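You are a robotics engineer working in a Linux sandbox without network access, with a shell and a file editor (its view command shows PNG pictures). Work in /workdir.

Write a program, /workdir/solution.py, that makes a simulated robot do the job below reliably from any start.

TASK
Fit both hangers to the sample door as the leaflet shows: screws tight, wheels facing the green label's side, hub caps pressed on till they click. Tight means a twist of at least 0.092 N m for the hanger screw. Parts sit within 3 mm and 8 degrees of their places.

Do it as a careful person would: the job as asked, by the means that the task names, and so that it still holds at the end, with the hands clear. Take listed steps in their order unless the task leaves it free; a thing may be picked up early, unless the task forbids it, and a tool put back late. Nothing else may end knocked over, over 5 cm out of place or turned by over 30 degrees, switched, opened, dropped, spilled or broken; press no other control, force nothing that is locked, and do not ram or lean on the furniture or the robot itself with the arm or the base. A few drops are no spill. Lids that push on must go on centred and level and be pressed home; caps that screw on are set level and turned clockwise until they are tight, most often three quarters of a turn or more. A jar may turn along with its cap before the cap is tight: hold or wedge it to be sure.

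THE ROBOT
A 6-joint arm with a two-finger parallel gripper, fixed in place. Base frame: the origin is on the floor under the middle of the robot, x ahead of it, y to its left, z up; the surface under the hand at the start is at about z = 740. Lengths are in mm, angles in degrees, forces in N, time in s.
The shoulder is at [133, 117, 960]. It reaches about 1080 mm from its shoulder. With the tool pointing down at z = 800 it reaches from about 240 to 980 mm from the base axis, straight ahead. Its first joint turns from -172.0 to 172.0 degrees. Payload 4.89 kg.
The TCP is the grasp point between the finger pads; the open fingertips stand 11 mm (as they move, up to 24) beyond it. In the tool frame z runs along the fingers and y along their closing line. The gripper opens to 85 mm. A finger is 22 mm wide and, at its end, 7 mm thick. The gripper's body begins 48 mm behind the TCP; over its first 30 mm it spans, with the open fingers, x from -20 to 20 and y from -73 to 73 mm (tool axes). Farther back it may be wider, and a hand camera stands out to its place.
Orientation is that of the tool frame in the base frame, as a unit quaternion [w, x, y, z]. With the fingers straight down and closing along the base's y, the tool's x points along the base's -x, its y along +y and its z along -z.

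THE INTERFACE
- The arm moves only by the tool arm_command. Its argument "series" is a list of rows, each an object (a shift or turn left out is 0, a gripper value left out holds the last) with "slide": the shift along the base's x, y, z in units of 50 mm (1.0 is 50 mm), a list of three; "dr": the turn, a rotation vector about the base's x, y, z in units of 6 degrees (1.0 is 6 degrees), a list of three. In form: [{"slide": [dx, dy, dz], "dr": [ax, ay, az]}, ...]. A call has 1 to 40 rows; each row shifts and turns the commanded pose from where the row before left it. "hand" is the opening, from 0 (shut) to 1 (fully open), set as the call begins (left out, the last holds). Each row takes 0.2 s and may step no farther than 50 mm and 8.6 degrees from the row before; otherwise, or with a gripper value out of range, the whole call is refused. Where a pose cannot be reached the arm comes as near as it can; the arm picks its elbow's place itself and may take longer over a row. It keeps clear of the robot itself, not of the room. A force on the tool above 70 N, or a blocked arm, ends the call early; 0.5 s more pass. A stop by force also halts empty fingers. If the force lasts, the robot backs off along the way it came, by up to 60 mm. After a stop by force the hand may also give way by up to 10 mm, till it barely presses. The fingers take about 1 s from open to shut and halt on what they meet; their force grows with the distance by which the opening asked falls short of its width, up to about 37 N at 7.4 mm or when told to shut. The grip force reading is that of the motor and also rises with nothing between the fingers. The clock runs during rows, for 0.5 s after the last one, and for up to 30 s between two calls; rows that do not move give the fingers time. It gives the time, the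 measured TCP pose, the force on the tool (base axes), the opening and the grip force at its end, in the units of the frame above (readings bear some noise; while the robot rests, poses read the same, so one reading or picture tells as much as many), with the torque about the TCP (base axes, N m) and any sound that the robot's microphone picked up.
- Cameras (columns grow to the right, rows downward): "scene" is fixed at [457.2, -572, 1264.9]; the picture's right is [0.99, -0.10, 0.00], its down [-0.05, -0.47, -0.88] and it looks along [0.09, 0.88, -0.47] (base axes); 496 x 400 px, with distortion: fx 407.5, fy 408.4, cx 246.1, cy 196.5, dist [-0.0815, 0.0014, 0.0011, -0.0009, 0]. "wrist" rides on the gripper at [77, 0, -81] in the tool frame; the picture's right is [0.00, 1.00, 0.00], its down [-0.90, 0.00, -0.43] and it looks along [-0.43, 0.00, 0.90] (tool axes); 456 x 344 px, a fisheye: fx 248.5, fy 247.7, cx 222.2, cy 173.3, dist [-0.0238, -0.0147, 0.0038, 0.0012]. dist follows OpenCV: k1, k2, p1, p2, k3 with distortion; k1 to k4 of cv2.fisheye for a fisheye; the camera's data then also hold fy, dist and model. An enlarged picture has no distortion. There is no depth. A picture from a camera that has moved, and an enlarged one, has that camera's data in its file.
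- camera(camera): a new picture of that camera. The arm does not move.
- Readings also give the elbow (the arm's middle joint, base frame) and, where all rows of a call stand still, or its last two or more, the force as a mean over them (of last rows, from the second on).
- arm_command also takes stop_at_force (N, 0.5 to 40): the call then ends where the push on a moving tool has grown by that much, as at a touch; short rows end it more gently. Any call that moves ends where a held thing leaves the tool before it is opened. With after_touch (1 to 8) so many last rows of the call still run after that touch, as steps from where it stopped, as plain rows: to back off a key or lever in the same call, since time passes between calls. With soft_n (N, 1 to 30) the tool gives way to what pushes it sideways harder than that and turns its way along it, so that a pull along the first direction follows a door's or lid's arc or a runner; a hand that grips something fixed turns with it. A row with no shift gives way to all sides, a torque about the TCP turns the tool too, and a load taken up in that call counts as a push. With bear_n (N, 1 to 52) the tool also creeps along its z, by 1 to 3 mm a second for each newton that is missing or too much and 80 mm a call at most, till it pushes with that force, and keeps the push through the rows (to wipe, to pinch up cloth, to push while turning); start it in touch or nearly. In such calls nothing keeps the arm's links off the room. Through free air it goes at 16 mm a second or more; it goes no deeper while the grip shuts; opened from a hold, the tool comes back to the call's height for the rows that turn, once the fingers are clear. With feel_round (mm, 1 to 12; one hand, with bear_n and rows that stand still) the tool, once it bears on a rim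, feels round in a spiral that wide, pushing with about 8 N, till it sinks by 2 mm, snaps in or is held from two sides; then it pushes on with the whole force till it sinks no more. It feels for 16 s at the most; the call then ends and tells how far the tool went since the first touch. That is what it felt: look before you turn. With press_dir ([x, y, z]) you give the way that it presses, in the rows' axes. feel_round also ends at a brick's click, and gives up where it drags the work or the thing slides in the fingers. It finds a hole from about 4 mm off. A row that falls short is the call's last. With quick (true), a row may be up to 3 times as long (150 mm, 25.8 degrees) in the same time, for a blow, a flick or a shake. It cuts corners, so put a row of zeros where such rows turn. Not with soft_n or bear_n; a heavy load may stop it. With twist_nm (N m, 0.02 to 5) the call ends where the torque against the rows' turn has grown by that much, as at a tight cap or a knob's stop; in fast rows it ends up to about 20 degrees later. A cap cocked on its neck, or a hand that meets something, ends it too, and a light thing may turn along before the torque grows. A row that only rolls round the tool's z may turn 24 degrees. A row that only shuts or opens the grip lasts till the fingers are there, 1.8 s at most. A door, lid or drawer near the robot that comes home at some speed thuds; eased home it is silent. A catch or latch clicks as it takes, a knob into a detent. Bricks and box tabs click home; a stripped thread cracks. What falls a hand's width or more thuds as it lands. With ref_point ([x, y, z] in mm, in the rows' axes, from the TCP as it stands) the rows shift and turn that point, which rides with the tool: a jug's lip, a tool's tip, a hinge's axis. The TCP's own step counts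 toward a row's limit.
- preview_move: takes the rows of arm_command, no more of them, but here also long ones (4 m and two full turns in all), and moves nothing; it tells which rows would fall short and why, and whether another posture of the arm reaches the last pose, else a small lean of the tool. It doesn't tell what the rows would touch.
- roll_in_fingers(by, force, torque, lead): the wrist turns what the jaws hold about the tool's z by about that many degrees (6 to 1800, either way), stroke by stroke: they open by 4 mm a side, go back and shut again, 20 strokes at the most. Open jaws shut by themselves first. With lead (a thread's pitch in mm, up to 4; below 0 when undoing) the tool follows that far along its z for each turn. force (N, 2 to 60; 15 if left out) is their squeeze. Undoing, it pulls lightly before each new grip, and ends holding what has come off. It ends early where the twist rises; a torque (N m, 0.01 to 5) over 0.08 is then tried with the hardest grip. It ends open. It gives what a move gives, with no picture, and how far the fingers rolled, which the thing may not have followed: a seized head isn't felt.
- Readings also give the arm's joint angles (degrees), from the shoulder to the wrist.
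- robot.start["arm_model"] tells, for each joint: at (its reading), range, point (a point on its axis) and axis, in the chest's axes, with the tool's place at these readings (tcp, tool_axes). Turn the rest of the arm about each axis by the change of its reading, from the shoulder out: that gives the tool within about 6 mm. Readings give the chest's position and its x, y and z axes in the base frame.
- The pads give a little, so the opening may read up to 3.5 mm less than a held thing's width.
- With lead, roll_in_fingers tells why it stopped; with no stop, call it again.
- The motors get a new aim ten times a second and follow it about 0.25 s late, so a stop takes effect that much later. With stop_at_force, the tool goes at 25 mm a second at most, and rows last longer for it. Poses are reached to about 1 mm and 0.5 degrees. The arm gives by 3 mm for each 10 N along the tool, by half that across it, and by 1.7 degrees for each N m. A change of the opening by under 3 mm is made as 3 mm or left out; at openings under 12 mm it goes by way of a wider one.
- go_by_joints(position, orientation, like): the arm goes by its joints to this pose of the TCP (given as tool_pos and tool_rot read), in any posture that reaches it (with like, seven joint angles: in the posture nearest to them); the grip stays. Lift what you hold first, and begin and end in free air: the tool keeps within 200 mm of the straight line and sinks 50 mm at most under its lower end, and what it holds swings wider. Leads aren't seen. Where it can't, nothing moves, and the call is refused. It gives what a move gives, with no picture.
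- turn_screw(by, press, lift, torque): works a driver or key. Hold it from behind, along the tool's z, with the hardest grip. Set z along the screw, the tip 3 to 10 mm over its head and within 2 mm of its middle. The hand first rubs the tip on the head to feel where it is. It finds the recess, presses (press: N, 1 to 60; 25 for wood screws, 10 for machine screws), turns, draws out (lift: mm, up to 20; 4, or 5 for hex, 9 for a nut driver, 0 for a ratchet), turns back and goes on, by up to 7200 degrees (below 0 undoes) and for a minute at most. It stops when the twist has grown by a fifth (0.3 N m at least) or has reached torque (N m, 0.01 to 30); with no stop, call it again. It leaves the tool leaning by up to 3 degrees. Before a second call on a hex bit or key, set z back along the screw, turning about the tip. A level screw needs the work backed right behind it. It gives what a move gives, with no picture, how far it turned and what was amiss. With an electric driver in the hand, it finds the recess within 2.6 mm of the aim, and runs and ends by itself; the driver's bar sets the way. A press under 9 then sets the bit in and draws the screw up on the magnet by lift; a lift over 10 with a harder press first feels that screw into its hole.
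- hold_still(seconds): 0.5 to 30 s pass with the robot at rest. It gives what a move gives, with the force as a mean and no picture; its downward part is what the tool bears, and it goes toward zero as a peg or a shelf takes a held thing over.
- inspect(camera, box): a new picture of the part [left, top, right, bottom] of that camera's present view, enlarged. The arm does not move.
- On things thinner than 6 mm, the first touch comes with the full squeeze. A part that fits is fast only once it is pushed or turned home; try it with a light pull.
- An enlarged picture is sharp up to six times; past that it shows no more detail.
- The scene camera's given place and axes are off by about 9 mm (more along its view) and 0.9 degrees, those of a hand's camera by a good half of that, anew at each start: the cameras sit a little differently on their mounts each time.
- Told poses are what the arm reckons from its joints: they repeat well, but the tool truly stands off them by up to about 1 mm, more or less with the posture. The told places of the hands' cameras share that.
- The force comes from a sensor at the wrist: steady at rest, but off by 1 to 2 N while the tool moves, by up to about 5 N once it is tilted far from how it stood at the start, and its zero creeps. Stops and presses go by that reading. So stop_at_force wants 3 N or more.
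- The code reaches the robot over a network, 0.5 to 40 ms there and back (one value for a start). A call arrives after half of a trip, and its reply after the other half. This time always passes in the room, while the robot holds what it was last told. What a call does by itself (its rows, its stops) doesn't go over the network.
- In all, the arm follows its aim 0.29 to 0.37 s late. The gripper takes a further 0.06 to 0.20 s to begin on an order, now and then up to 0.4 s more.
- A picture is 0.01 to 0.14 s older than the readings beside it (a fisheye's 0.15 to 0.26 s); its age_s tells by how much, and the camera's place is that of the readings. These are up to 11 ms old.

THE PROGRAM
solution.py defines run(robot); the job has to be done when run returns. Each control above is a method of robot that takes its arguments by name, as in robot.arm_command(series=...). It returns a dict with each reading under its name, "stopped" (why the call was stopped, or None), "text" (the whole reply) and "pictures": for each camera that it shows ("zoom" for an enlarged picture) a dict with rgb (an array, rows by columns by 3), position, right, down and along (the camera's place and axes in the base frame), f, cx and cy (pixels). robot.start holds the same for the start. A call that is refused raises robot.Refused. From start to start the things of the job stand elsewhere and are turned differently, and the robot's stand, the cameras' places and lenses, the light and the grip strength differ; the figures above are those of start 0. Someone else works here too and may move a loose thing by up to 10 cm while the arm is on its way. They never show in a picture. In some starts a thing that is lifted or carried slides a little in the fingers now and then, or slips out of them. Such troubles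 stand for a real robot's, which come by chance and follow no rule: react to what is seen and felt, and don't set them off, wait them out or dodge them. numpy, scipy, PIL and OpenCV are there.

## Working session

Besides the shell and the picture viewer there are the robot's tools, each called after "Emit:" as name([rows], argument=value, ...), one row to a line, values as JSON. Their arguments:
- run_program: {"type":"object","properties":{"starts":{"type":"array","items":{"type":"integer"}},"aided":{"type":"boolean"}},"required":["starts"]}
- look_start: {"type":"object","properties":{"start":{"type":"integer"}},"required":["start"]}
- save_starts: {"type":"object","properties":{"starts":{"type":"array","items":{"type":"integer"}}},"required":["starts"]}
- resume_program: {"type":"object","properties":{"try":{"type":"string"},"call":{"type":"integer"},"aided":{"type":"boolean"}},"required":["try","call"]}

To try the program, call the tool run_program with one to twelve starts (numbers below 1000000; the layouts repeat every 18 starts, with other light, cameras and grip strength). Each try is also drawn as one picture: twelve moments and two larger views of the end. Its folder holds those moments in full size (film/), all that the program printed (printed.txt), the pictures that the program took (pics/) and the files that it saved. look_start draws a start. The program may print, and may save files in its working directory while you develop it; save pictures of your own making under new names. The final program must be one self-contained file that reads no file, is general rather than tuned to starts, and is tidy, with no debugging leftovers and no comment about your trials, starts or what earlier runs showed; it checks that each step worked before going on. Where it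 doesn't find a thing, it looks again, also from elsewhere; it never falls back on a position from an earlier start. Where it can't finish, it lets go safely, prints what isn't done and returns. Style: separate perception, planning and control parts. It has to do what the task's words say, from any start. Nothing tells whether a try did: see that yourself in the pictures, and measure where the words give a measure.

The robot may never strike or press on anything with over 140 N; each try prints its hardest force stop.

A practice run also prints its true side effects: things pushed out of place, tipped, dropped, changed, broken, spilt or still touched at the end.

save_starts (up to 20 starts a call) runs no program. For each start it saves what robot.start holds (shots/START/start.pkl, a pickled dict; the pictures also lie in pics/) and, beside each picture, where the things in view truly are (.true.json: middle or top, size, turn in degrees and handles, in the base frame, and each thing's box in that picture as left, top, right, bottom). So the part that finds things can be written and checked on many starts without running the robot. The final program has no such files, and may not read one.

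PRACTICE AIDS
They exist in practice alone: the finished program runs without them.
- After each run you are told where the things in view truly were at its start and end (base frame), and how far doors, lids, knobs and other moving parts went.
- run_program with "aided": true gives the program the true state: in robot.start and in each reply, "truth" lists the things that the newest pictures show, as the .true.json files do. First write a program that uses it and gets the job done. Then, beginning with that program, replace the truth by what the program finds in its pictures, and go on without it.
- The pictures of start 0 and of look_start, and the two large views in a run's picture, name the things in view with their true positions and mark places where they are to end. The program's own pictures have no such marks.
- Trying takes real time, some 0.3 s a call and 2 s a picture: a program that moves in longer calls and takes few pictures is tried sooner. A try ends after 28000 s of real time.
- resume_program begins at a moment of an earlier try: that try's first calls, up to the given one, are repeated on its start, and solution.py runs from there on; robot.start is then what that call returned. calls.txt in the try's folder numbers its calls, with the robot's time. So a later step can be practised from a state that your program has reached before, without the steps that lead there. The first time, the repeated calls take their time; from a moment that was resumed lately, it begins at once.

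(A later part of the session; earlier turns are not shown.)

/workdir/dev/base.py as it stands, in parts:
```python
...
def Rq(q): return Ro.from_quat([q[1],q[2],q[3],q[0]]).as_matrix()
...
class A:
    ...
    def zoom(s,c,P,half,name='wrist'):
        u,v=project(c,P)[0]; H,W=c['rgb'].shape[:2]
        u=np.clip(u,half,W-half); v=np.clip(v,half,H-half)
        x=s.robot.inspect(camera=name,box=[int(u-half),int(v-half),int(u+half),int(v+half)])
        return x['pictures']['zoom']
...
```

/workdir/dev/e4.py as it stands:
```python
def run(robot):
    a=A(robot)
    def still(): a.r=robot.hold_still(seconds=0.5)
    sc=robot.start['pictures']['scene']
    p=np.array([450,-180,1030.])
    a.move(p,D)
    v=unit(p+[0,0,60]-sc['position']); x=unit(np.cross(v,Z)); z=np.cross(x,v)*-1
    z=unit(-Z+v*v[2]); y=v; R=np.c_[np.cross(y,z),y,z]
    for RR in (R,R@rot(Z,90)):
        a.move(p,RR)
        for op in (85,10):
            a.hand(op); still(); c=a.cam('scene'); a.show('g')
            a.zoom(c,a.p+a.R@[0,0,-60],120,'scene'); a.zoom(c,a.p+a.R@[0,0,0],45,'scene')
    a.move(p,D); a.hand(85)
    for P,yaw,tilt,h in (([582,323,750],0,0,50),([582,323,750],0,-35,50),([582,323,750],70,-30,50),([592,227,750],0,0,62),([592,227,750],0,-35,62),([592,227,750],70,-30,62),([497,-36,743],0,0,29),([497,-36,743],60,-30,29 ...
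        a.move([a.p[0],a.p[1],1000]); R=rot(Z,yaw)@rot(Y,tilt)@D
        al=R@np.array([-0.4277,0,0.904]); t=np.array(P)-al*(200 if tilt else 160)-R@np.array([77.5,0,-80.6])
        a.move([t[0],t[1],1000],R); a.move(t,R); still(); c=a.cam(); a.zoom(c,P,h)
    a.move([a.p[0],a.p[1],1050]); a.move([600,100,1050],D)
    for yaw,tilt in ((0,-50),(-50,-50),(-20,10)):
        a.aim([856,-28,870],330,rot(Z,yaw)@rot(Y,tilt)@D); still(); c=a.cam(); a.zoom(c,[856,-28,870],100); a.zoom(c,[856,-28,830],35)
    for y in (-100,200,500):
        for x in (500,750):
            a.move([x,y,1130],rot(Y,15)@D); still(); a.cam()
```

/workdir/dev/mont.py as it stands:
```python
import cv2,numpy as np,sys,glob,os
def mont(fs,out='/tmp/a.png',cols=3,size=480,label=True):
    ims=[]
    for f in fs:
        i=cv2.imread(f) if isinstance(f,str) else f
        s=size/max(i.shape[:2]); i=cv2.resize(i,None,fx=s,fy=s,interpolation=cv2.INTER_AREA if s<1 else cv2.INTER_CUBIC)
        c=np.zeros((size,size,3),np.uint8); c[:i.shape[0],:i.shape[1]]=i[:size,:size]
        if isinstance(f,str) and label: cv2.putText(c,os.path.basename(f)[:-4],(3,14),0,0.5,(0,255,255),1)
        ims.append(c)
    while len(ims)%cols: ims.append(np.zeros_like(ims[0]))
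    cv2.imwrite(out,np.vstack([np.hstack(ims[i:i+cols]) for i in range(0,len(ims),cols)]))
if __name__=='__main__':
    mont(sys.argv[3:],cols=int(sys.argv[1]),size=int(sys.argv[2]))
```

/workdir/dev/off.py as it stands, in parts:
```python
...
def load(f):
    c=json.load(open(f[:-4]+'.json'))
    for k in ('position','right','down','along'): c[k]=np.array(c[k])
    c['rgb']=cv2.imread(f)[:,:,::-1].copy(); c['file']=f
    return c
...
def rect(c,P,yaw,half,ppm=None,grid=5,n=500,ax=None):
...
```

Emit:
run_program(starts=[0])

```text
start 0: the program ran to its end; ended at 151 s after 138 calls; force stops 0; side effects: none; picture: runs/007_start0/film.png
truly, at the start (base frame, mm): hanger bracket middle [578.0, 464.0, 753.0], turned 155.0 degrees; axle post middle [796.0, 518.0, 755.0], turned 99.0 degrees; nylon wheel middle [649.0, 615.0, 745.0], turned -91.0 degrees; hanger bracket middle [592.0, 227.0, 753.0], turned -94.0 degrees; axle post middle [582.0, 323.0, 755.0], turned -138.0 degrees; nylon wheel middle [767.0, 451.0, 745.0], turned 10.0 degrees; hanger screw middle [497.0, -36.0, 743.0], turned -115.0 degrees; hanger screw middle [476.0, 311.0, 743.0], turned 75.0 degrees; hanger screw middle [550.0, -101.0, 743.0], turned 173.0 degrees; hub cap middle [841.0, 152.0, 745.0], turned 164.0 degrees; screw block middle [620.0, -10.0, 750.0], turned -90.0 degrees; rubber door stop middle [635.0, -210.0, 750.0], turned -90.0 degrees; fittings box lid flap middle [627.0, -323.0, 741.0], turned to 0.0 degrees (shut 90.0, open 0.0); electric cross screwdriver middle [856.0, -28.0, 899.0], turned -73.0 degrees; pull handle middle [760.0, -210.0, 750.0], turned -2.0 degrees; fittings box left lid wing middle [511.0, -411.0, 741.0], turned to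 0.0 degrees (shut 90.0, open 0.0)
truly, at the end (base frame, mm): hanger bracket middle [578.0, 464.0, 753.0], turned 155.0 degrees; axle post middle [796.0, 518.0, 755.0], turned 99.0 degrees; nylon wheel middle [649.0, 615.0, 745.0], turned -91.0 degrees; hanger bracket middle [592.0, 227.0, 753.0], turned -94.0 degrees; axle post middle [582.0, 323.0, 755.0], turned -138.0 degrees; nylon wheel middle [767.0, 451.0, 745.0], turned 10.0 degrees; hanger screw middle [497.0, -36.0, 743.0], turned -115.0 degrees; hub cap middle [750.0, 223.0, 745.0], turned -22.0 degrees; hanger screw middle [550.0, -101.0, 743.0], turned 173.0 degrees; hub cap middle [841.0, 152.0, 745.0], turned 164.0 degrees
truly, parts that move: fittings box lid flap turns from 90 (shut) to 0 (open) degrees: 0 at the start, 0 to 0 on the way, 0 at the end; fittings box left lid wing turns from 90 (shut) to 0 (open) degrees: 0 at the start, 0 to 0 on the way, 0 at the end; fittings box lid turns from 90 (shut) to 0 (open) degrees: 0 at the start, 0 to 0 on the way, 0 at the end; way bar (green end pushed in: it drives in; red: o slides from -5 (shut) to 5 (open) mm: 5 at the start, 5 to 5 on the way, 5 at the end; electric cross screwdriver shaft turns from 0 (shut) to 360 (open) degrees: -0 at the start, -0 to -0 on the way, -0 at the end
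hand | 4.6 [449.9, -179.7, 1030.8] [0.003, -0.008, 0.977, -0.211] F [0.6, 3.0, -0.6] T [-0.42, 0.1, -0.05] op 85.1 0.0 J [-31.4, -11.8, 0.0, 124.1, 125.9, 110.4, -34.8] None
     ['mean force: [0.67, 3.11, -0.43]']
g | 5.7 [449.9, -179.7, 1030.8] [0.002, -0.008, 0.977, -0.211] F [0.4, 3.2, -0.5] T [-0.44, 0.06, -0.04] op 85.1 0.0 J [-31.4, -11.8, 0.0, 124.1, 125.9, 110.4, -34.8] None
     ['mean force: [0.67, 3.1, -0.45]']
hand | 8.6 [449.9, -179.7, 1030.8] [0.002, -0.008, 0.977, -0.211] F [1.0, 3.1, -0.6] T [-0.44, 0.13, -0.07] op 10.3 0.2 J [-31.4, -11.8, 0.0, 124.1, 125.9, 110.4, -34.8] None
     ['mean force: [0.69, 3.13, -0.44]']
g | 9.7 [449.9, -179.7, 1030.8] [0.003, -0.008, 0.977, -0.211] F [0.7, 3.2, -0.6] T [-0.44, 0.1, -0.06] op 10.3 0.0 J [-31.4, -11.8, 0.0, 124.1, 125.9, 110.4, -34.8] None
     ['mean force: [0.69, 3.11, -0.46]']
hand | 15.7 [449.6, -179.7, 1029.1] [0.149, 0.685, 0.698, -0.147] F [0.1, 2.7, -0.2] T [-0.36, 0.03, -0.01] op 85.1 0.1 J [-31.5, -11.7, 0.0, 124.1, 125.8, 110.2, 55.0] None
     ['mean force: [-0.15, 2.7, 0.03]']
g | 16.7 [449.6, -179.7, 1029.1] [0.149, 0.685, 0.698, -0.147] F [-0.4, 2.9, 0.1] T [-0.38, -0.04, 0.02] op 85.1 0.1 J [-31.5, -11.7, 0.0, 124.1, 125.8, 110.2, 55.0] None
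     ['mean force: [-0.15, 2.71, 0.01]']
hand | 19.7 [449.6, -179.7, 1029.1] [0.149, 0.685, 0.698, -0.147] F [-0.2, 2.7, 0.2] T [-0.34, -0.02, 0.01] op 9.5 0.1 J [-31.5, -11.7, 0.0, 124.1, 125.8, 110.2, 55.0] None
     ['mean force: [-0.17, 2.71, 0.01]']
g | 20.7 [449.6, -179.7, 1029.1] [0.149, 0.685, 0.698, -0.147] F [0.0, 2.8, 0.2] T [-0.35, 0.01, 0.0] op 9.5 0.1 J [-31.5, -11.7, 0.0, 124.1, 125.8, 110.2, 55.0] None
     ['mean force: [-0.18, 2.7, 0.03]']
hand | 27.0 [450.2, -180.2, 1030.3] [-0.001, -0.002, 1.0, 0.001] F [-0.1, 0.5, -0.1] T [-0.08, -0.01, 0.01] op 85.1 0.1 J [-42.9, -9.2, 0.0, 115.0, 105.7, 90.0, -43.1] None
     ['mean force: [-0.27, 0.63, -0.16]']
```

```bash
cd /workdir/dev; cat > m2.py <<'E'
from off import *
fs=sorted(glob.glob('/workdir/runs/007_start0/pics/*zoom.png'))
R1=Rq([0.002,-0.008,0.977,-0.211]); R2=Rq([0.149,0.685,0.698,-0.147]); p=np.array([449.9,-179.7,1030.3])
ims=[]
for i,R,k in ((0,R1,0),(2,R1,0),(4,R2,1),(6,R2,1)):
    ims.append(rect(load(fs[i]),p+R@[0,0,-80],0,140,grid=20,n=700,ax=(R[:,k],-R[:,2])))
mont(ims,'/tmp/a.png',2,700)
mont(fs[8:27],'/tmp/b.png',5,300)
print([f[-12:-9] for f in fs])
E
python3 m2.py
```

```text
['007', '008', '012', '013', '019', '020', '024', '025', '035', '042', '049', '056', '063', '070', '077', '084', '091', '098', '105', '112', '119', '126', '127', '132', '133', '137', '138']
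```

View /tmp/a.png

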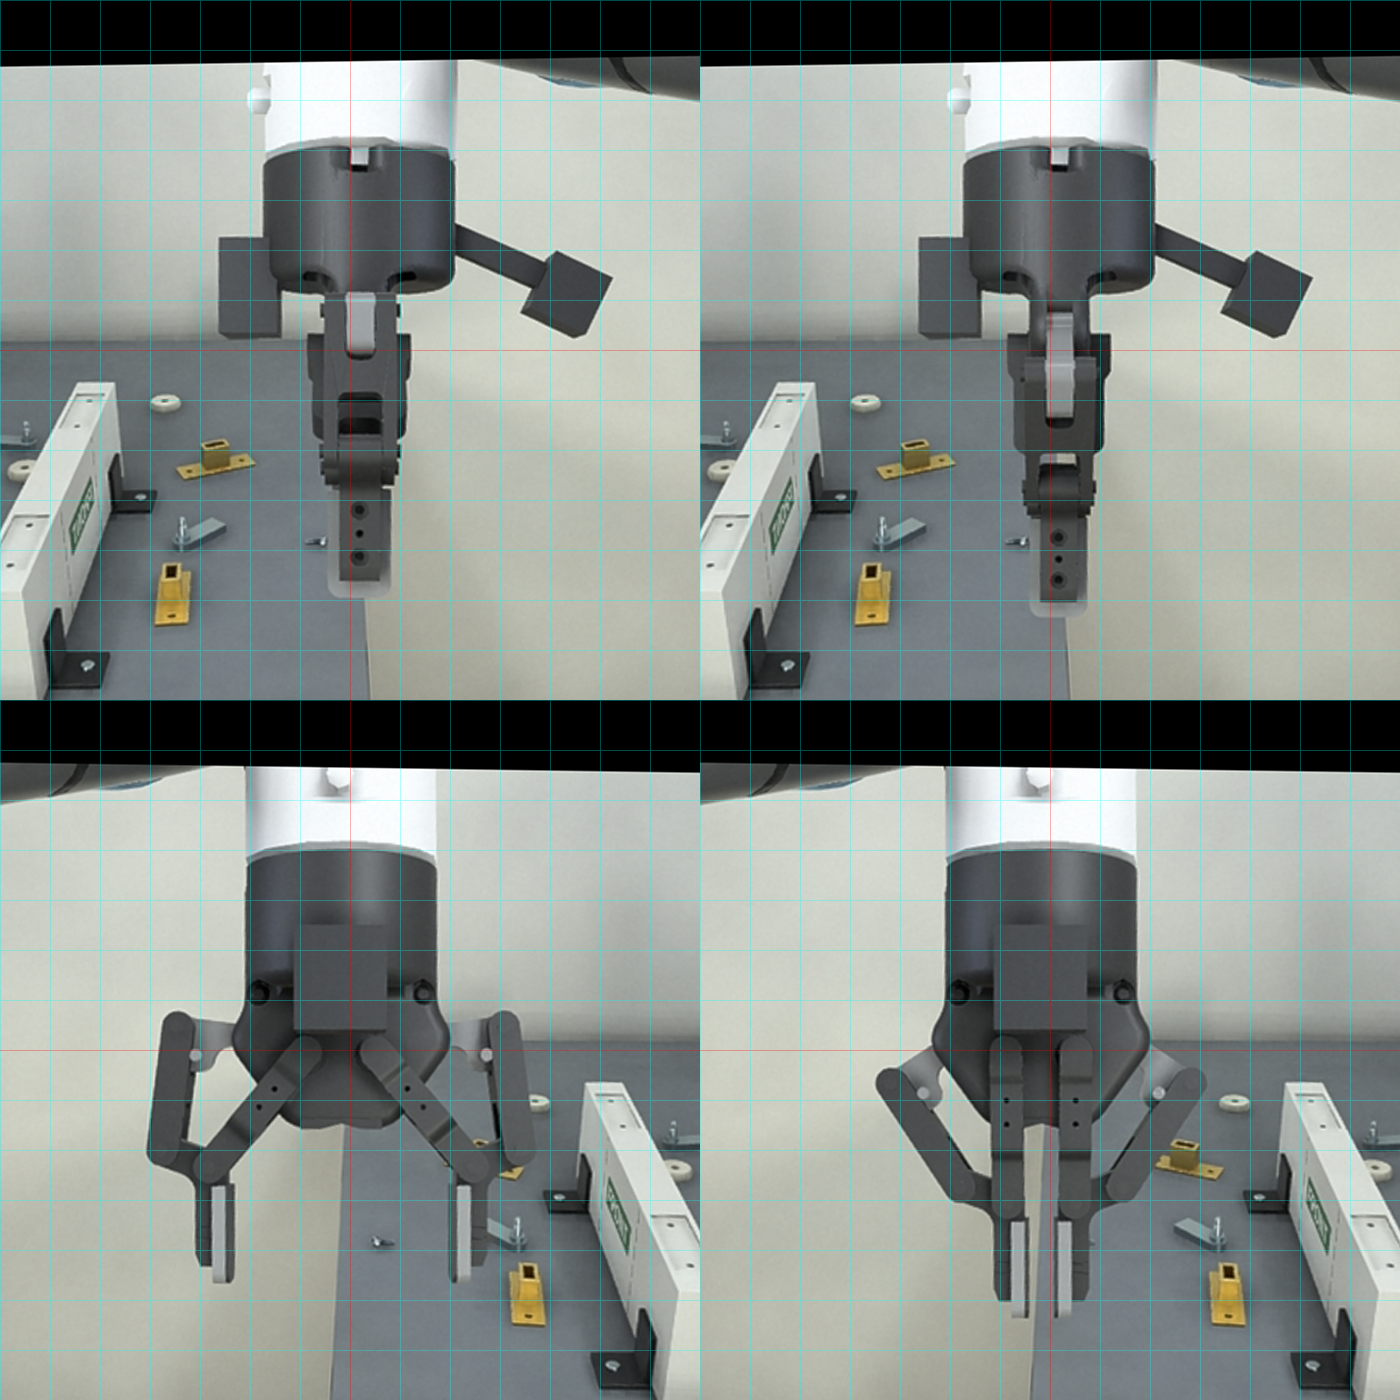

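View /tmp/b.png

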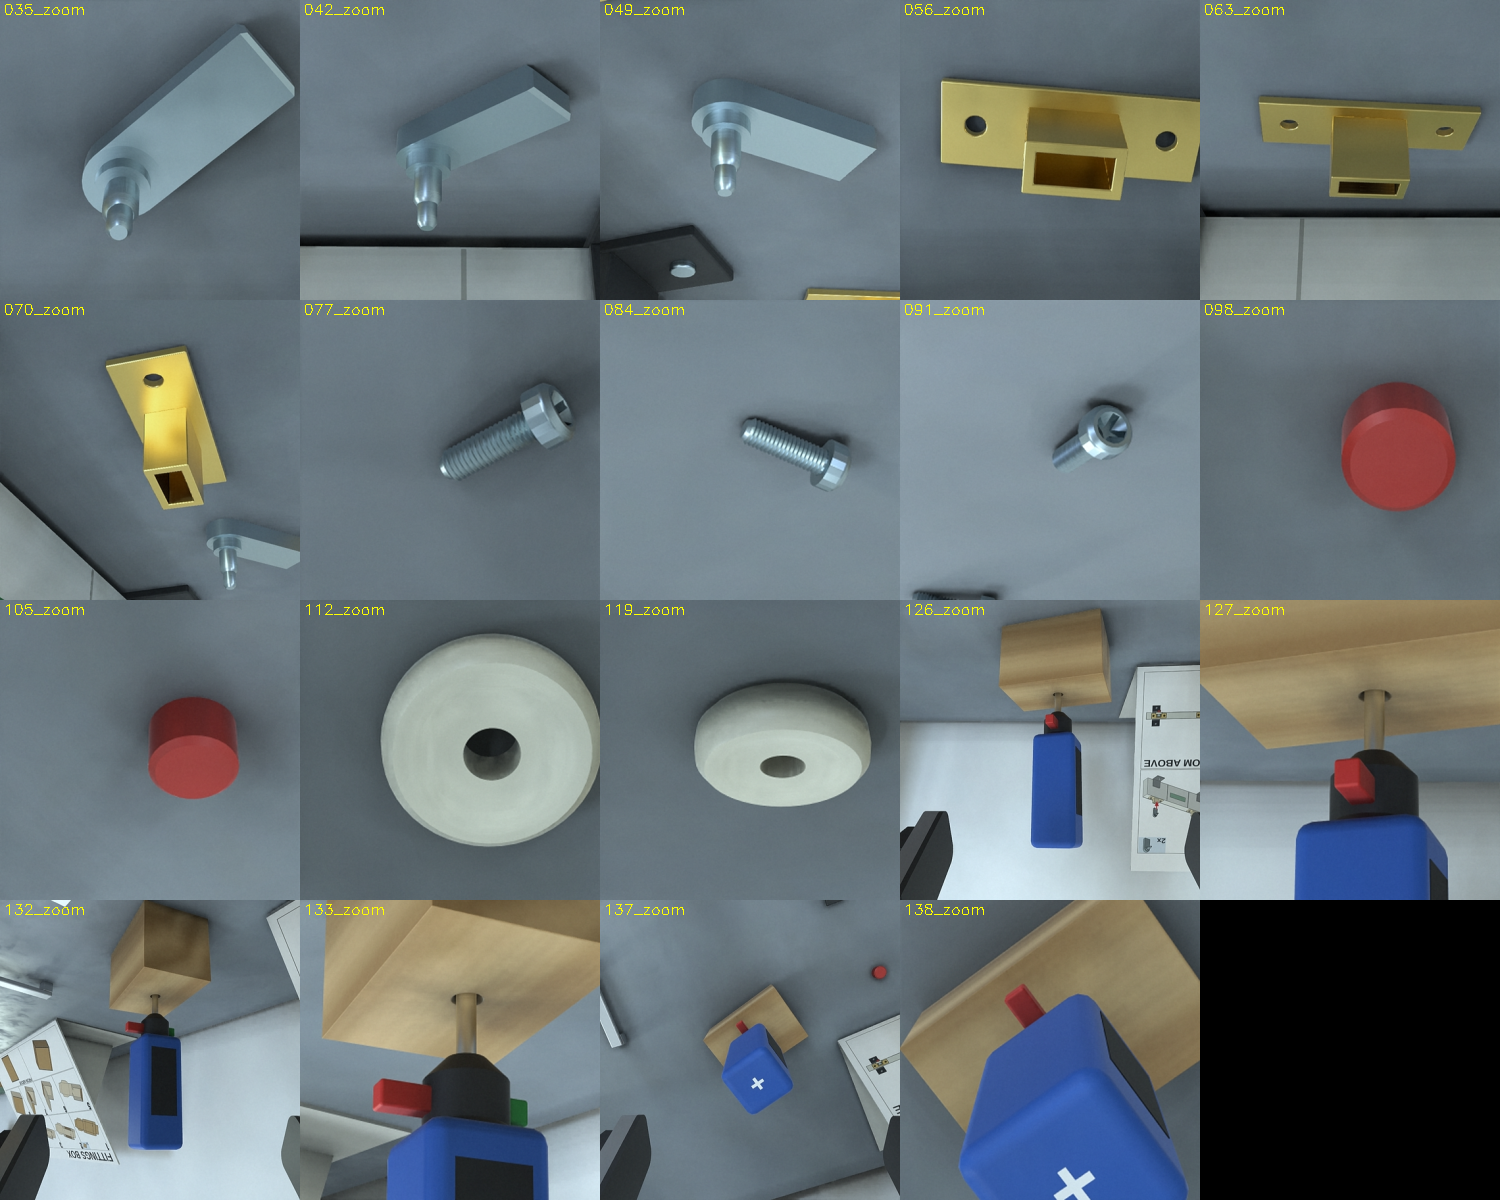

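```bash
mkdir -p /workdir/src; cd /workdir/src; cat > a_geometry.py <<'E'
import itertools

import cv2
import numpy as np
from scipy import ndimage
from scipy.optimize import least_squares
from scipy.spatial import ConvexHull
from scipy.spatial.transform import Rotation

# =====================================================================================
# Geometry: poses are 4 x 4 matrices, lengths mm, angles degrees
# =====================================================================================

X, Y, Z = np.eye(3)
DOWN = np.diag([-1.0, 1.0, -1.0])


def unit(v):
    v = np.asarray(v, float)
    return v / np.maximum(np.linalg.norm(v, axis=-1, keepdims=True), 1e-12)


def norm(v):
    return float(np.linalg.norm(v))


def rot(axis, degrees):
    return Rotation.from_rotvec(unit(axis) * np.radians(degrees)).as_matrix()


def turn_vector(R):
    return np.degrees(Rotation.from_matrix(R[:3, :3]).as_rotvec())


def pose(p=(0, 0, 0), R=None):
    T = np.eye(4)
    T[:3, 3] = p
    if R is not None:
        T[:3, :3] = R
    return T


def turned(axis, degrees):
    return pose(R=rot(axis, degrees))


def small_pose(x):
    """The pose for a shift x[:3] and a rotation vector x[3:6]."""
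    return pose(x[:3], Rotation.from_rotvec(np.radians(x[3:6])).as_matrix())


def inv(T):
    return pose(-T[:3, :3].T @ T[:3, 3], T[:3, :3].T)


def carry(T, points):
    return np.asarray(points, float) @ T[:3, :3].T + T[:3, 3]


def shifted(T, d):
    return pose(T[:3, 3] + d, T[:3, :3])


def blend(A, B, t):
    w = turn_vector(B[:3, :3] @ A[:3, :3].T)
    return pose(A[:3, 3] + t * (B[:3, 3] - A[:3, 3]), small_pose(np.r_[0, 0, 0, t * w])[:3, :3] @ A[:3, :3])


def angle_between(a, b):
    return float(np.degrees(np.arccos(np.clip(unit(a) @ unit(b), -1, 1))))


def swing(a, b):
    """The shortest rotation that takes direction a to direction b."""
    axis = np.cross(a, b)
    if norm(axis) < 1e-9:
        axis = np.cross(a, X if abs(unit(a)[0]) < 0.9 else Y)
    return rot(axis, angle_between(a, b))


def heading(v):
    return float(np.degrees(np.arctan2(v[1], v[0])))


def wrap(degrees):
    return (degrees + 180.0) % 360.0 - 180.0


def box(x, y, z):
    """Corners of a box; each argument is a (low, high) pair or a half width."""
    spans = [(-s, s) if np.isscalar(s) else s for s in (x, y, z)]
    return np.array(list(itertools.product(*spans)), float)


def ring(r, z, at=(0, 0), n=36):
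    a = np.arange(n) * 2 * np.pi / n
    return np.c_[at[0] + r * np.cos(a), at[1] + r * np.sin(a), np.full(n, float(z))]


def lathe(*profile, n=36):
    return np.vstack([ring(r, z, n=n) for r, z in profile])


def frame(hx, hy, z, at=(0, 0)):
    return np.array([[-hx, -hy, z], [hx, -hy, z], [hx, hy, z], [-hx, hy, z]], float) + [at[0], at[1], 0]


class Shape:
    """A union of convex solids, with sample points along its edges and along marks on its faces."""

    def __init__(self, solids, marks=(), step=1.0):
        self.solids, self.planes, samples = [], [], []
        for corners in solids:
            hull = ConvexHull(corners)
            self.solids.append(corners[hull.vertices])
            self.planes.append(np.unique(hull.equations.round(5), axis=0))
            normals = hull.equations[:, :3]
            for i, others in enumerate(hull.neighbors):
                for k, j in enumerate(others):
                    bend = normals[i] @ normals[j]
                    if j > i and bend < 0.99999:
                        a, b = corners[np.delete(hull.simplices[i], k)]
                        samples += self._along(a, b, normals[i], normals[j], bend < 0.9, step)
        for outline, normal in marks:
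            for a, b in zip(outline, np.roll(outline, -1, axis=0)):
                samples += self._along(a, b, normal, normal, True, step)
        table = np.array(samples)
        self.points, self.tangents, self.n1, self.n2 = (table[:, i:i + 3] for i in (0, 3, 6, 9))
        self.sharp, self.lengths = table[:, 12] > 0, table[:, 13]
        self.corners = np.vstack(self.solids)
        self.middle = (self.corners.min(0) + self.corners.max(0)) / 2
        self.radius = float(np.linalg.norm(self.corners - self.middle, axis=1).max())

    @staticmethod
    def _along(a, b, n1, n2, sharp, step):
        length = norm(b - a)
        n = max(1, round(length / step))
        return [np.r_[a + (b - a) * (i + 0.5) / n, (b - a) / length, n1, n2, sharp, length / n] for i in range(n)]

    def hides(self, points, eye, margin=-0.15):
        """Which points (own frame) have this shape between them and the eye."""
        hidden = np.zeros(len(points), bool)
        for planes in self.planes:
            height = points @ planes[:, :3].T + planes[:, 3] - margin
            rate = (eye - points) @ planes[:, :3].T
            t = -height / np.where(np.abs(rate) < 1e-9, 1e-9, rate)
            enter = np.where(rate <= -1e-9, t, 0).max(1)
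            leave = np.where(rate > -1e-9, t, 1).min(1)
            hidden |= np.maximum(enter, 0) < np.minimum(leave, 1)
        return hidden

    def visible(self, eye):
        """Indices of the edge samples that show from the eye (own frame)."""
        to_eye = eye - self.points
        f1, f2 = (to_eye * self.n1).sum(1) > 0, (to_eye * self.n2).sum(1) > 0
        index = np.flatnonzero((f1 != f2) | (self.sharp & f1))
        return index[~self.hides(self.points[index], eye)]

    def distance(self, points):
        """A lower bound of the distance of each point (own frame) from the shape."""
        return np.min([(points @ p[:, :3].T + p[:, 3]).max(1) for p in self.planes], axis=0)
E
cat > c_fit.py <<'E'


# =====================================================================================
# Perception: pictures and the fitting of shapes to their edges
# =====================================================================================

def camera_pose(picture):
    axes = np.c_[picture["right"], picture["down"], picture["along"]]
    return pose(picture["position"], Rotation.from_matrix(axes).as_matrix())


def lens_pixels(picture, local):
    """Pixels of points given in the camera's own axes, with the lens's distortion."""
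    x, y, z = np.atleast_2d(local).T
    k = picture.get("dist", np.zeros(5))
    if picture.get("model") == "fisheye":
        r = np.maximum(np.hypot(x, y), 1e-9)
        t = np.arctan2(r, z)
        scale = t * (1 + k[0] * t ** 2 + k[1] * t ** 4 + k[2] * t ** 6 + k[3] * t ** 8) / r
    else:
        z = np.maximum(z, 1e-6)
        r2 = np.minimum((x * x + y * y) / (z * z), 2.0)
        scale = (1 + k[0] * r2 + k[1] * r2 ** 2) / z
    return np.c_[picture["f"] * x * scale + picture["cx"], picture.get("fy", picture["f"]) * y * scale + picture["cy"]]


class View:
    """An undistorted picture, the camera's pose, and the things known to stand in its way."""

    def __init__(self, picture, correction=np.eye(4), blockers=()):
        self.rgb = np.ascontiguousarray(picture["rgb"], dtype=np.uint8)
        self.told = camera_pose(picture)
        self.T = self.told @ correction
        self.f, self.centre = picture["f"], np.array([picture["cx"], picture["cy"]])
        self.size = np.array(self.rgb.shape[1::-1])
        self.blockers = list(blockers)
        self._slopes = {}

    @property
    def eye(self):
        return self.T[:3, 3]

    def pixels(self, points):
        local = (np.asarray(points, float) - self.eye) @ self.T[:3, :3]
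        return local[..., :2] / np.maximum(local[..., 2:], 1.0) * self.f + self.centre

    def rays(self, pixels):
        flat = (np.asarray(pixels, float) - self.centre) / self.f
        return np.concatenate([flat, np.ones_like(flat[..., :1])], axis=-1) @ self.T[:3, :3].T

    def on_level(self, pixels, z):
        rays = self.rays(pixels)
        return self.eye + rays * ((z - self.eye[2]) / np.minimum(rays[..., 2:], -1e-3))

    def scale(self, point):
        """Pixels for each mm at that point."""
        return self.f / max((point - self.eye) @ self.T[:3, 2], 1.0)

    def inside(self, pixels, margin=0):
        return ((pixels >= margin) & (pixels <= self.size - 1 - margin)).all(-1)

    def blocked(self, points):
        hidden = np.zeros(len(points), bool)
        for shape, T, margin in self.blockers:
            back = inv(T)
            hidden |= shape.hides(carry(back, points), carry(back, self.eye), margin)
        return hidden

    def sample(self, image, pixels):
        pixels = np.asarray(pixels, np.float32)
        flat = pixels.reshape(-1, 2)
        padded = np.zeros((-(-len(flat) // 1024) * 1024 or 1024, 2), np.float32)
        padded[:len(flat)] = flat
        out = cv2.remap(image, padded.reshape(-1, 1024, 2), None, cv2.INTER_LINEAR, borderMode=cv2.BORDER_REPLICATE)
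        return out.reshape(len(padded), -1)[:len(flat)].reshape(pixels.shape[:-1] + image.shape[2:])

    def slopes(self, blur):
        """Colour gradients in the log domain (scaled to the step's height), and their noise level."""
        if blur not in self._slopes:
            level = cv2.GaussianBlur(np.log(self.rgb.astype(np.float32) + 25), (0, 0), blur)
            grey = level.mean(2, keepdims=True)
            level = grey + 1.5 * (level - grey)
            gain = 2.5 * np.hypot(blur, 1.0) / 8 / np.sqrt(3)
            gx, gy = (cv2.Sobel(level, cv2.CV_32F, *d, scale=gain) for d in ((1, 0), (0, 1)))
            self._slopes[blur] = gx, gy, float(np.median(np.sqrt((gx * gx + gy * gy).sum(2))))
        return self._slopes[blur]

    def edge_strength(self, pixels, normals, blur):
        """0 to 1: how clearly an edge with these normals passes through these pixels."""
        gx, gy, noise = self.slopes(blur)
        gx, gy = self.sample(gx, pixels), self.sample(gy, pixels)
        nx, ny = normals[..., :1].astype(np.float32), normals[..., 1:].astype(np.float32)
        across = np.sqrt(np.square(gx * nx + gy * ny).sum(-1))
        along = np.sqrt(np.square(gy * nx - gx * ny).sum(-1))
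        step = np.maximum(across - along - 0.5 * noise, 0)
        return step / (step + 0.05 + noise) * self.inside(pixels, 2)

    def outline(self, shape, T):
        """The edge samples of a shape that show here: own-frame points, pixels, normals and weights."""
        index = shape.visible(carry(inv(T), self.eye))
        index = index[~self.blocked(carry(T, shape.points[index]))]
        points = carry(T, shape.points[index])
        pixels = self.pixels(points)
        run = self.pixels(points + shape.tangents[index] @ T[:3, :3].T * shape.lengths[index, None]) - pixels
        keep = self.inside(pixels, 3)
        normals = unit(run[keep, ::-1] * [1, -1])
        return shape.points[index[keep]], pixels[keep], normals, np.linalg.norm(run[keep], axis=1)

    def silhouette(self, shape, T, grow=0):
        mask = np.zeros(self.rgb.shape[:2], np.uint8)
        for solid in shape.solids:
            points = carry(T, solid)
            if ((points - self.eye) @ self.T[:3, 2]).max() > 1:
                corners = np.clip(self.pixels(points), -3e4, 3e4).round().astype(np.int32)
                cv2.fillConvexPoly(mask, cv2.convexHull(corners), 1)
        return grown(mask, grow)


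def grown(mask, pixels):
    """The mask widened by so many pixels, or narrowed where negative."""
    mask = mask.astype(np.uint8)
    if pixels > 0:
        return cv2.distanceTransform(1 - mask, cv2.DIST_L2, 3) <= pixels
    if pixels < 0:
        return cv2.distanceTransform(mask, cv2.DIST_L2, 3) > -pixels
    return mask > 0


def match_edges(view, shape, T, reach):
    """For each edge sample, the likeliest picture edge within reach (mm) across it."""
    points, pixels, normals, lengths = view.outline(shape, T)
    scale = view.scale(carry(T, shape.middle))
    span = max(reach * scale, 2.0)
    steps = np.arange(-np.ceil(span) - 1, np.ceil(span) + 1.5)
    blur = 1.0 if span < 8 else 1.6
    profile = view.edge_strength(pixels[:, None] + steps[:, None] * normals[:, None], normals[:, None], blur)
    before, here, after = profile[:, :-2], profile[:, 1:-1], profile[:, 2:]
    merit = here * (here >= before) * (here > after) * np.exp(-(steps[1:-1] / span) ** 2)
    best = merit.argmax(1) if len(points) else np.zeros(0, int)
    a, b, c = (v[np.arange(len(best)), best] for v in (before, here, after))
    offset = steps[1:-1][best] + np.clip(0.5 * (a - c) / np.minimum(a - 2 * b + c, -1e-6), -0.5, 0.5)
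    found = merit.max(1, initial=0) > 0.05
    weights = b * lengths / scale
    return points[found], (pixels + offset[:, None] * normals)[found], normals[found], weights[found], scale


def edge_misfit(view, T, matches):
    points, targets, normals, _, scale = matches
    return ((view.pixels(carry(T, points)) - targets) * normals).sum(1) / scale


def edge_score(views, shape, T):
    """Mean strength of the picture's edges along the shape's outline, and that outline's length in mm."""
    total = length = 0.0
    for view in views:
        _, pixels, normals, lengths = view.outline(shape, T)
        scale = view.scale(carry(T, shape.middle))
        steps = np.array([-1.0, 0.0, 1.0]) * max(0.7, 0.12 * scale)
        near = pixels[:, None] + steps[:, None] * normals[:, None]
        total += view.edge_strength(near, normals[:, None], 1.0).max(1, initial=0) @ lengths / scale
        length += lengths.sum() / scale
    return total / max(length, 1e-6), length


def fit_pose(views, shape, T, spread, axes=np.eye(3), reaches=(2.0, 1.2, 0.7, 0.4, 0.3)):
    """Refine a pose. spread: how far it may plausibly shift along and turn about the given axes."""
    spread = np.asarray(spread, float)
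    free = np.flatnonzero(spread > 0)
    pivot = pose(carry(T, shape.middle), axes)
    local = inv(pivot) @ T

    def at(x):
        return pivot @ small_pose(x) @ local

    x = np.zeros(6)
    for reach in reaches:
        matches = [match_edges(view, shape, at(x), reach) for view in views]
        weights = np.concatenate([m[3] for m in matches])
        if len(weights) < 6:
            break

        def misfit(x):
            moved = at(x)
            return np.concatenate([edge_misfit(view, moved, m) for view, m in zip(views, matches)])

        slope = np.array([misfit(x + 0.01 * np.eye(6)[i]) - misfit(x) for i in free]).T / 0.01
        for _ in range(4):
            error = misfit(x)
            w = weights / (1 + (error / (0.35 * reach)) ** 2) / 0.3 ** 2
            prior = 1 / spread[free] ** 2
            x[free] -= np.linalg.solve((slope.T * w) @ slope + np.diag(prior), slope.T @ (w * error) + prior * x[free])
    return at(x)


def slide_search(view, shape, T, u, v, reach, step):
    """The best shift of a pose along two directions, by the strength of the edges met, and its score."""
    _, pixels, normals, lengths = view.outline(shape, T)
    if len(pixels) < 6:
        return T, 0.0
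    thin = slice(None, None, max(1, len(pixels) // 110))
    pixels, normals, lengths = pixels[thin], normals[thin], lengths[thin]
    middle = carry(T, shape.middle)
    ticks = [np.arange(-(r // step), r // step + 1) * step for r in np.broadcast_to(reach, 2)]
    shifts = (ticks[0][:, None, None] * u + ticks[1][None, :, None] * v).reshape(-1, 3)
    moves = view.pixels(middle + shifts) - view.pixels(middle)
    blur = float(np.clip(round(0.5 * step * view.scale(middle)), 1, 4))
    scores = view.edge_strength(pixels + moves[:, None], normals[None], blur) @ lengths / lengths.sum()
    return shifted(T, shifts[scores.argmax()]), float(scores.max())
E
cd ../dev; cat > lib.py <<'E'
import glob,os,sys,json,pickle
for _f in sorted(glob.glob('/workdir/src/*.py')): exec(compile(open(_f).read(),_f,'exec'))
from mont import mont
np.set_printoptions(precision=2,suppress=True,linewidth=170)
def loadpic(f):
    c=json.load(open(f[:-4]+'.json'))
    for k in ('position','right','down','along'): c[k]=np.array(c[k])
    c['rgb']=cv2.imread(f)[:,:,::-1].copy(); c['file']=f
    return c
def draw(view,items,k=1):
    im=cv2.resize(view.rgb[:,:,::-1].copy(),None,fx=k,fy=k,interpolation=cv2.INTER_CUBIC)
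    for sh,T in items:
        for p in view.outline(sh,T)[1]:
            cv2.circle(im,tuple((((p+.5)*k-.5)*16).round().astype(int)),10,(0,0,255) if im[int(p[1]*k),int(p[0]*k),2]<1.5*im[int(p[1]*k),int(p[0]*k),1] else (0,255,0),-1,cv2.LINE_AA,4)
    return im
E
cat > dims.py <<'E'
from lib import *
V=lambda n: View(loadpic(f'/workdir/runs/007_start0/pics/{n:03d}_zoom.png'))
def bracket(d):
    return Shape([box(38,13,(0,d[0])),box(d[1],d[2],(d[0],d[3]))],[(frame(d[4],d[5],d[3]),Z)]+[(ring(d[6],d[0],(s*d[7],0),18),Z) for s in(-1,1)])
def post(d):
    body=np.vstack([lathe((d[0],0),(d[0],d[1])),box(d[0],(-d[2]+1,0),(0,d[1])),box(d[0]-1,(-d[2],0),(1,d[1]-1))])
    return Shape([body,lathe((d[3],d[1]),(d[3],d[4])),lathe((d[5],d[4]),(d[5],d[6])),lathe((d[7],d[6]),(d[7],d[8]),(d[9],d[10]))])
def wheel(d): return Shape([lathe((d[0],0),(d[1],d[2]),(d[1],d[3]-d[2]),(d[0],d[3]))],[(ring(d[4],d[3]),Z)])
def cap(d): return Shape([lathe((d[0],0),(d[0],d[1]),(d[2],d[3]))])
def screw(d): return Shape([lathe((d[0],0),(d[0],d[1]),(d[2],d[3])),lathe((d[4],0),(d[4],-d[5]),(d[6],-16))],step=.6)
if __name__=='__main__':
  def T0(p,yaw,R=np.eye(3),o=(0,0,0)): return pose(p,rot(Z,yaw)@R)@pose(o)
  items=[(bracket,[3,13,7.5,27,10,4.5,3,28],T0([592,227,740],-94),[56,63,70]),
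  (post,[9.5,8,44.5,6.5,11,4,22,3,28,2,30],T0([582,323,740],-138,o=(0,17.5,0)),[35,42,49]),
  (wheel,[15,17,2,10,4.3],T0([649,615,740],0),[112,119]),
  (cap,[8,10,7,11],T0([841,152,740],0),[98,105]),
  (screw,[4.75,2.8,3.3,4,2.5,15,1.3],T0([497,-36,743.3],-115,rot(X,0)@rot(Y,81),o=(0,0,6)),[77,84,91])]
  ims=[];st=[]
  for fn,d,T,ns in items:
    sh=fn(d); vs=[V(n) for n in ns]; Ts=[]
    for v in vs:
        cands=[T] if fn!=screw else [pose(T[:3,3]*0+[497,-36,743.3],rot(Z,y)@rot(Y,81))@pose([0,0,6]) for y in range(0,360,8)]
        t,s=max((slide_search(v,sh,c,X,Y,12,.5) for c in cands),key=lambda a:a[1])
        t=fit_pose([v],sh,t,[5,5,5,2,2,5]); 
        # dimensions: numerical
        print(fn.__name__,s,edge_score([v],sh,t),t[:3,3],heading(t[:3,2]) if fn==screw else ''); Ts.append(t)
    d=np.array(d,float)
    for it in range(4):
        sh=fn(d); M=[match_edges(v,sh,t,.6 if it<2 else .3) for v,t in zip(vs,Ts)]
        from scipy.spatial import cKDTree
        J=[]
        for i in range(len(d)):
            e=d.copy(); e[i]+=.01; s2=fn(e); tr=cKDTree(np.c_[s2.points,np.abs(s2.tangents)*.1]); t0=cKDTree(sh.points)
            J.append([ (s2.points[cKDTree(s2.points).query(m[0])[1]]-m[0])/.01 for m in M])
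        def res(x):
            out=[]
            for k,(v,t,m) in enumerate(zip(vs,Ts,M)):
                P=m[0]+sum(np.where(np.abs(J[i][k])<3,J[i][k],0)*x[i] for i in range(len(d)))
                y=x[len(d)+6*k:][:6]
                out+= [edge_misfit(v,t@small_pose(y),(P,)+m[1:])*np.sqrt(m[3]), y*[.01,.01,.01,.1,.1,.1]]
            sc={bracket:3,post:10,wheel:1,cap:0,screw:0}[fn]
            return np.concatenate(out+[x[:len(d)]*.3,[x[sc]*(10 if fn!=screw else 1)]])
        x=least_squares(res,np.zeros(len(d)+6*len(vs)),loss='cauchy',f_scale=.1).x
        d+=x[:len(d)]; Ts=[t@small_pose(x[len(d)+6*k:][:6]) for k,t in enumerate(Ts)]
    print(fn.__name__,d)
    ims+=[draw(v,[(fn(d),t)]) for v,t in zip(vs,Ts)]
  mont(ims[:3]+ims[3:6]+ims[7:9]+ims[10:],cols=4,size=400)
E
time python3 dims.py
```

```text
bracket 0.6323344962878217 (np.float64(0.8519038905905116), np.float64(441.4282263870669)) [591.17 232.88 737.39] 
bracket 0.7419670780808394 (np.float64(0.7994093751759604), np.float64(475.2879540673679)) [591.07 232.96 738.15] 
bracket 0.5821634101157808 (np.float64(0.8152202477676188), np.float64(411.70438648712667)) [584.63 230.2  738.15] 
bracket [ 3.01 12.94  7.4  27.22 10.03  4.52  3.16 28.06]
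post 0.5565896812371993 (np.float64(0.6511100556227615), np.float64(338.8456446451885)) [592.59 316.27 737.57] 
post 0.45551023019123915 (np.float64(0.49828617188663105), np.float64(311.97718916389863)) [593.21 316.36 738.23] 
post 0.3804218906548088 (np.float64(0.5722328897708444), np.float64(326.9464830750332)) [586.09 313.47 738.08] 
post [ 9.5   7.93 43.67  6.49 12.46  3.97 22.35  2.75 28.04  1.78 30.  ]
wheel 0.5862985813563323 (np.float64(0.6603374730038212), np.float64(262.20730175945874)) [649.14 621.25 736.57] 
wheel 0.6142133453436931 (np.float64(0.6105261259659333), np.float64(229.59750291798542)) [649.48 621.02 738.34] 
wheel [15.15 17.    2.27 10.06  4.39]
cap 0.7028560978869409 (np.float64(0.6840283879670349), np.float64(123.04040226666119)) [840.56 158.32 738.12] 
cap 0.724074216962745 (np.float64(0.7117959849736913), np.float64(112.07520025133735)) [834.95 156.88 737.87] 
cap [ 8.    9.83  6.79 11.11]
screw 0.4798816187394234 (np.float64(0.5846319525971132), np.float64(81.81680220986789)) [493.04 -24.12 741.56] 121.62565073387596
screw 0.5311189166211089 (np.float64(0.5993257016779514), np.float64(90.08580006298084)) [487.58 -26.51 742.93] 121.02874334365337
screw 0.5263718799938713 (np.float64(0.6412247962756104), np.float64(82.53298352929238)) [498.88 -27.33 741.38] 122.57595430415329
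screw [ 4.54  2.93  2.9   4.09  2.43 14.73  1.62]
real	0m11.152s
user	0m16.847s
sys	0m0.483s
```

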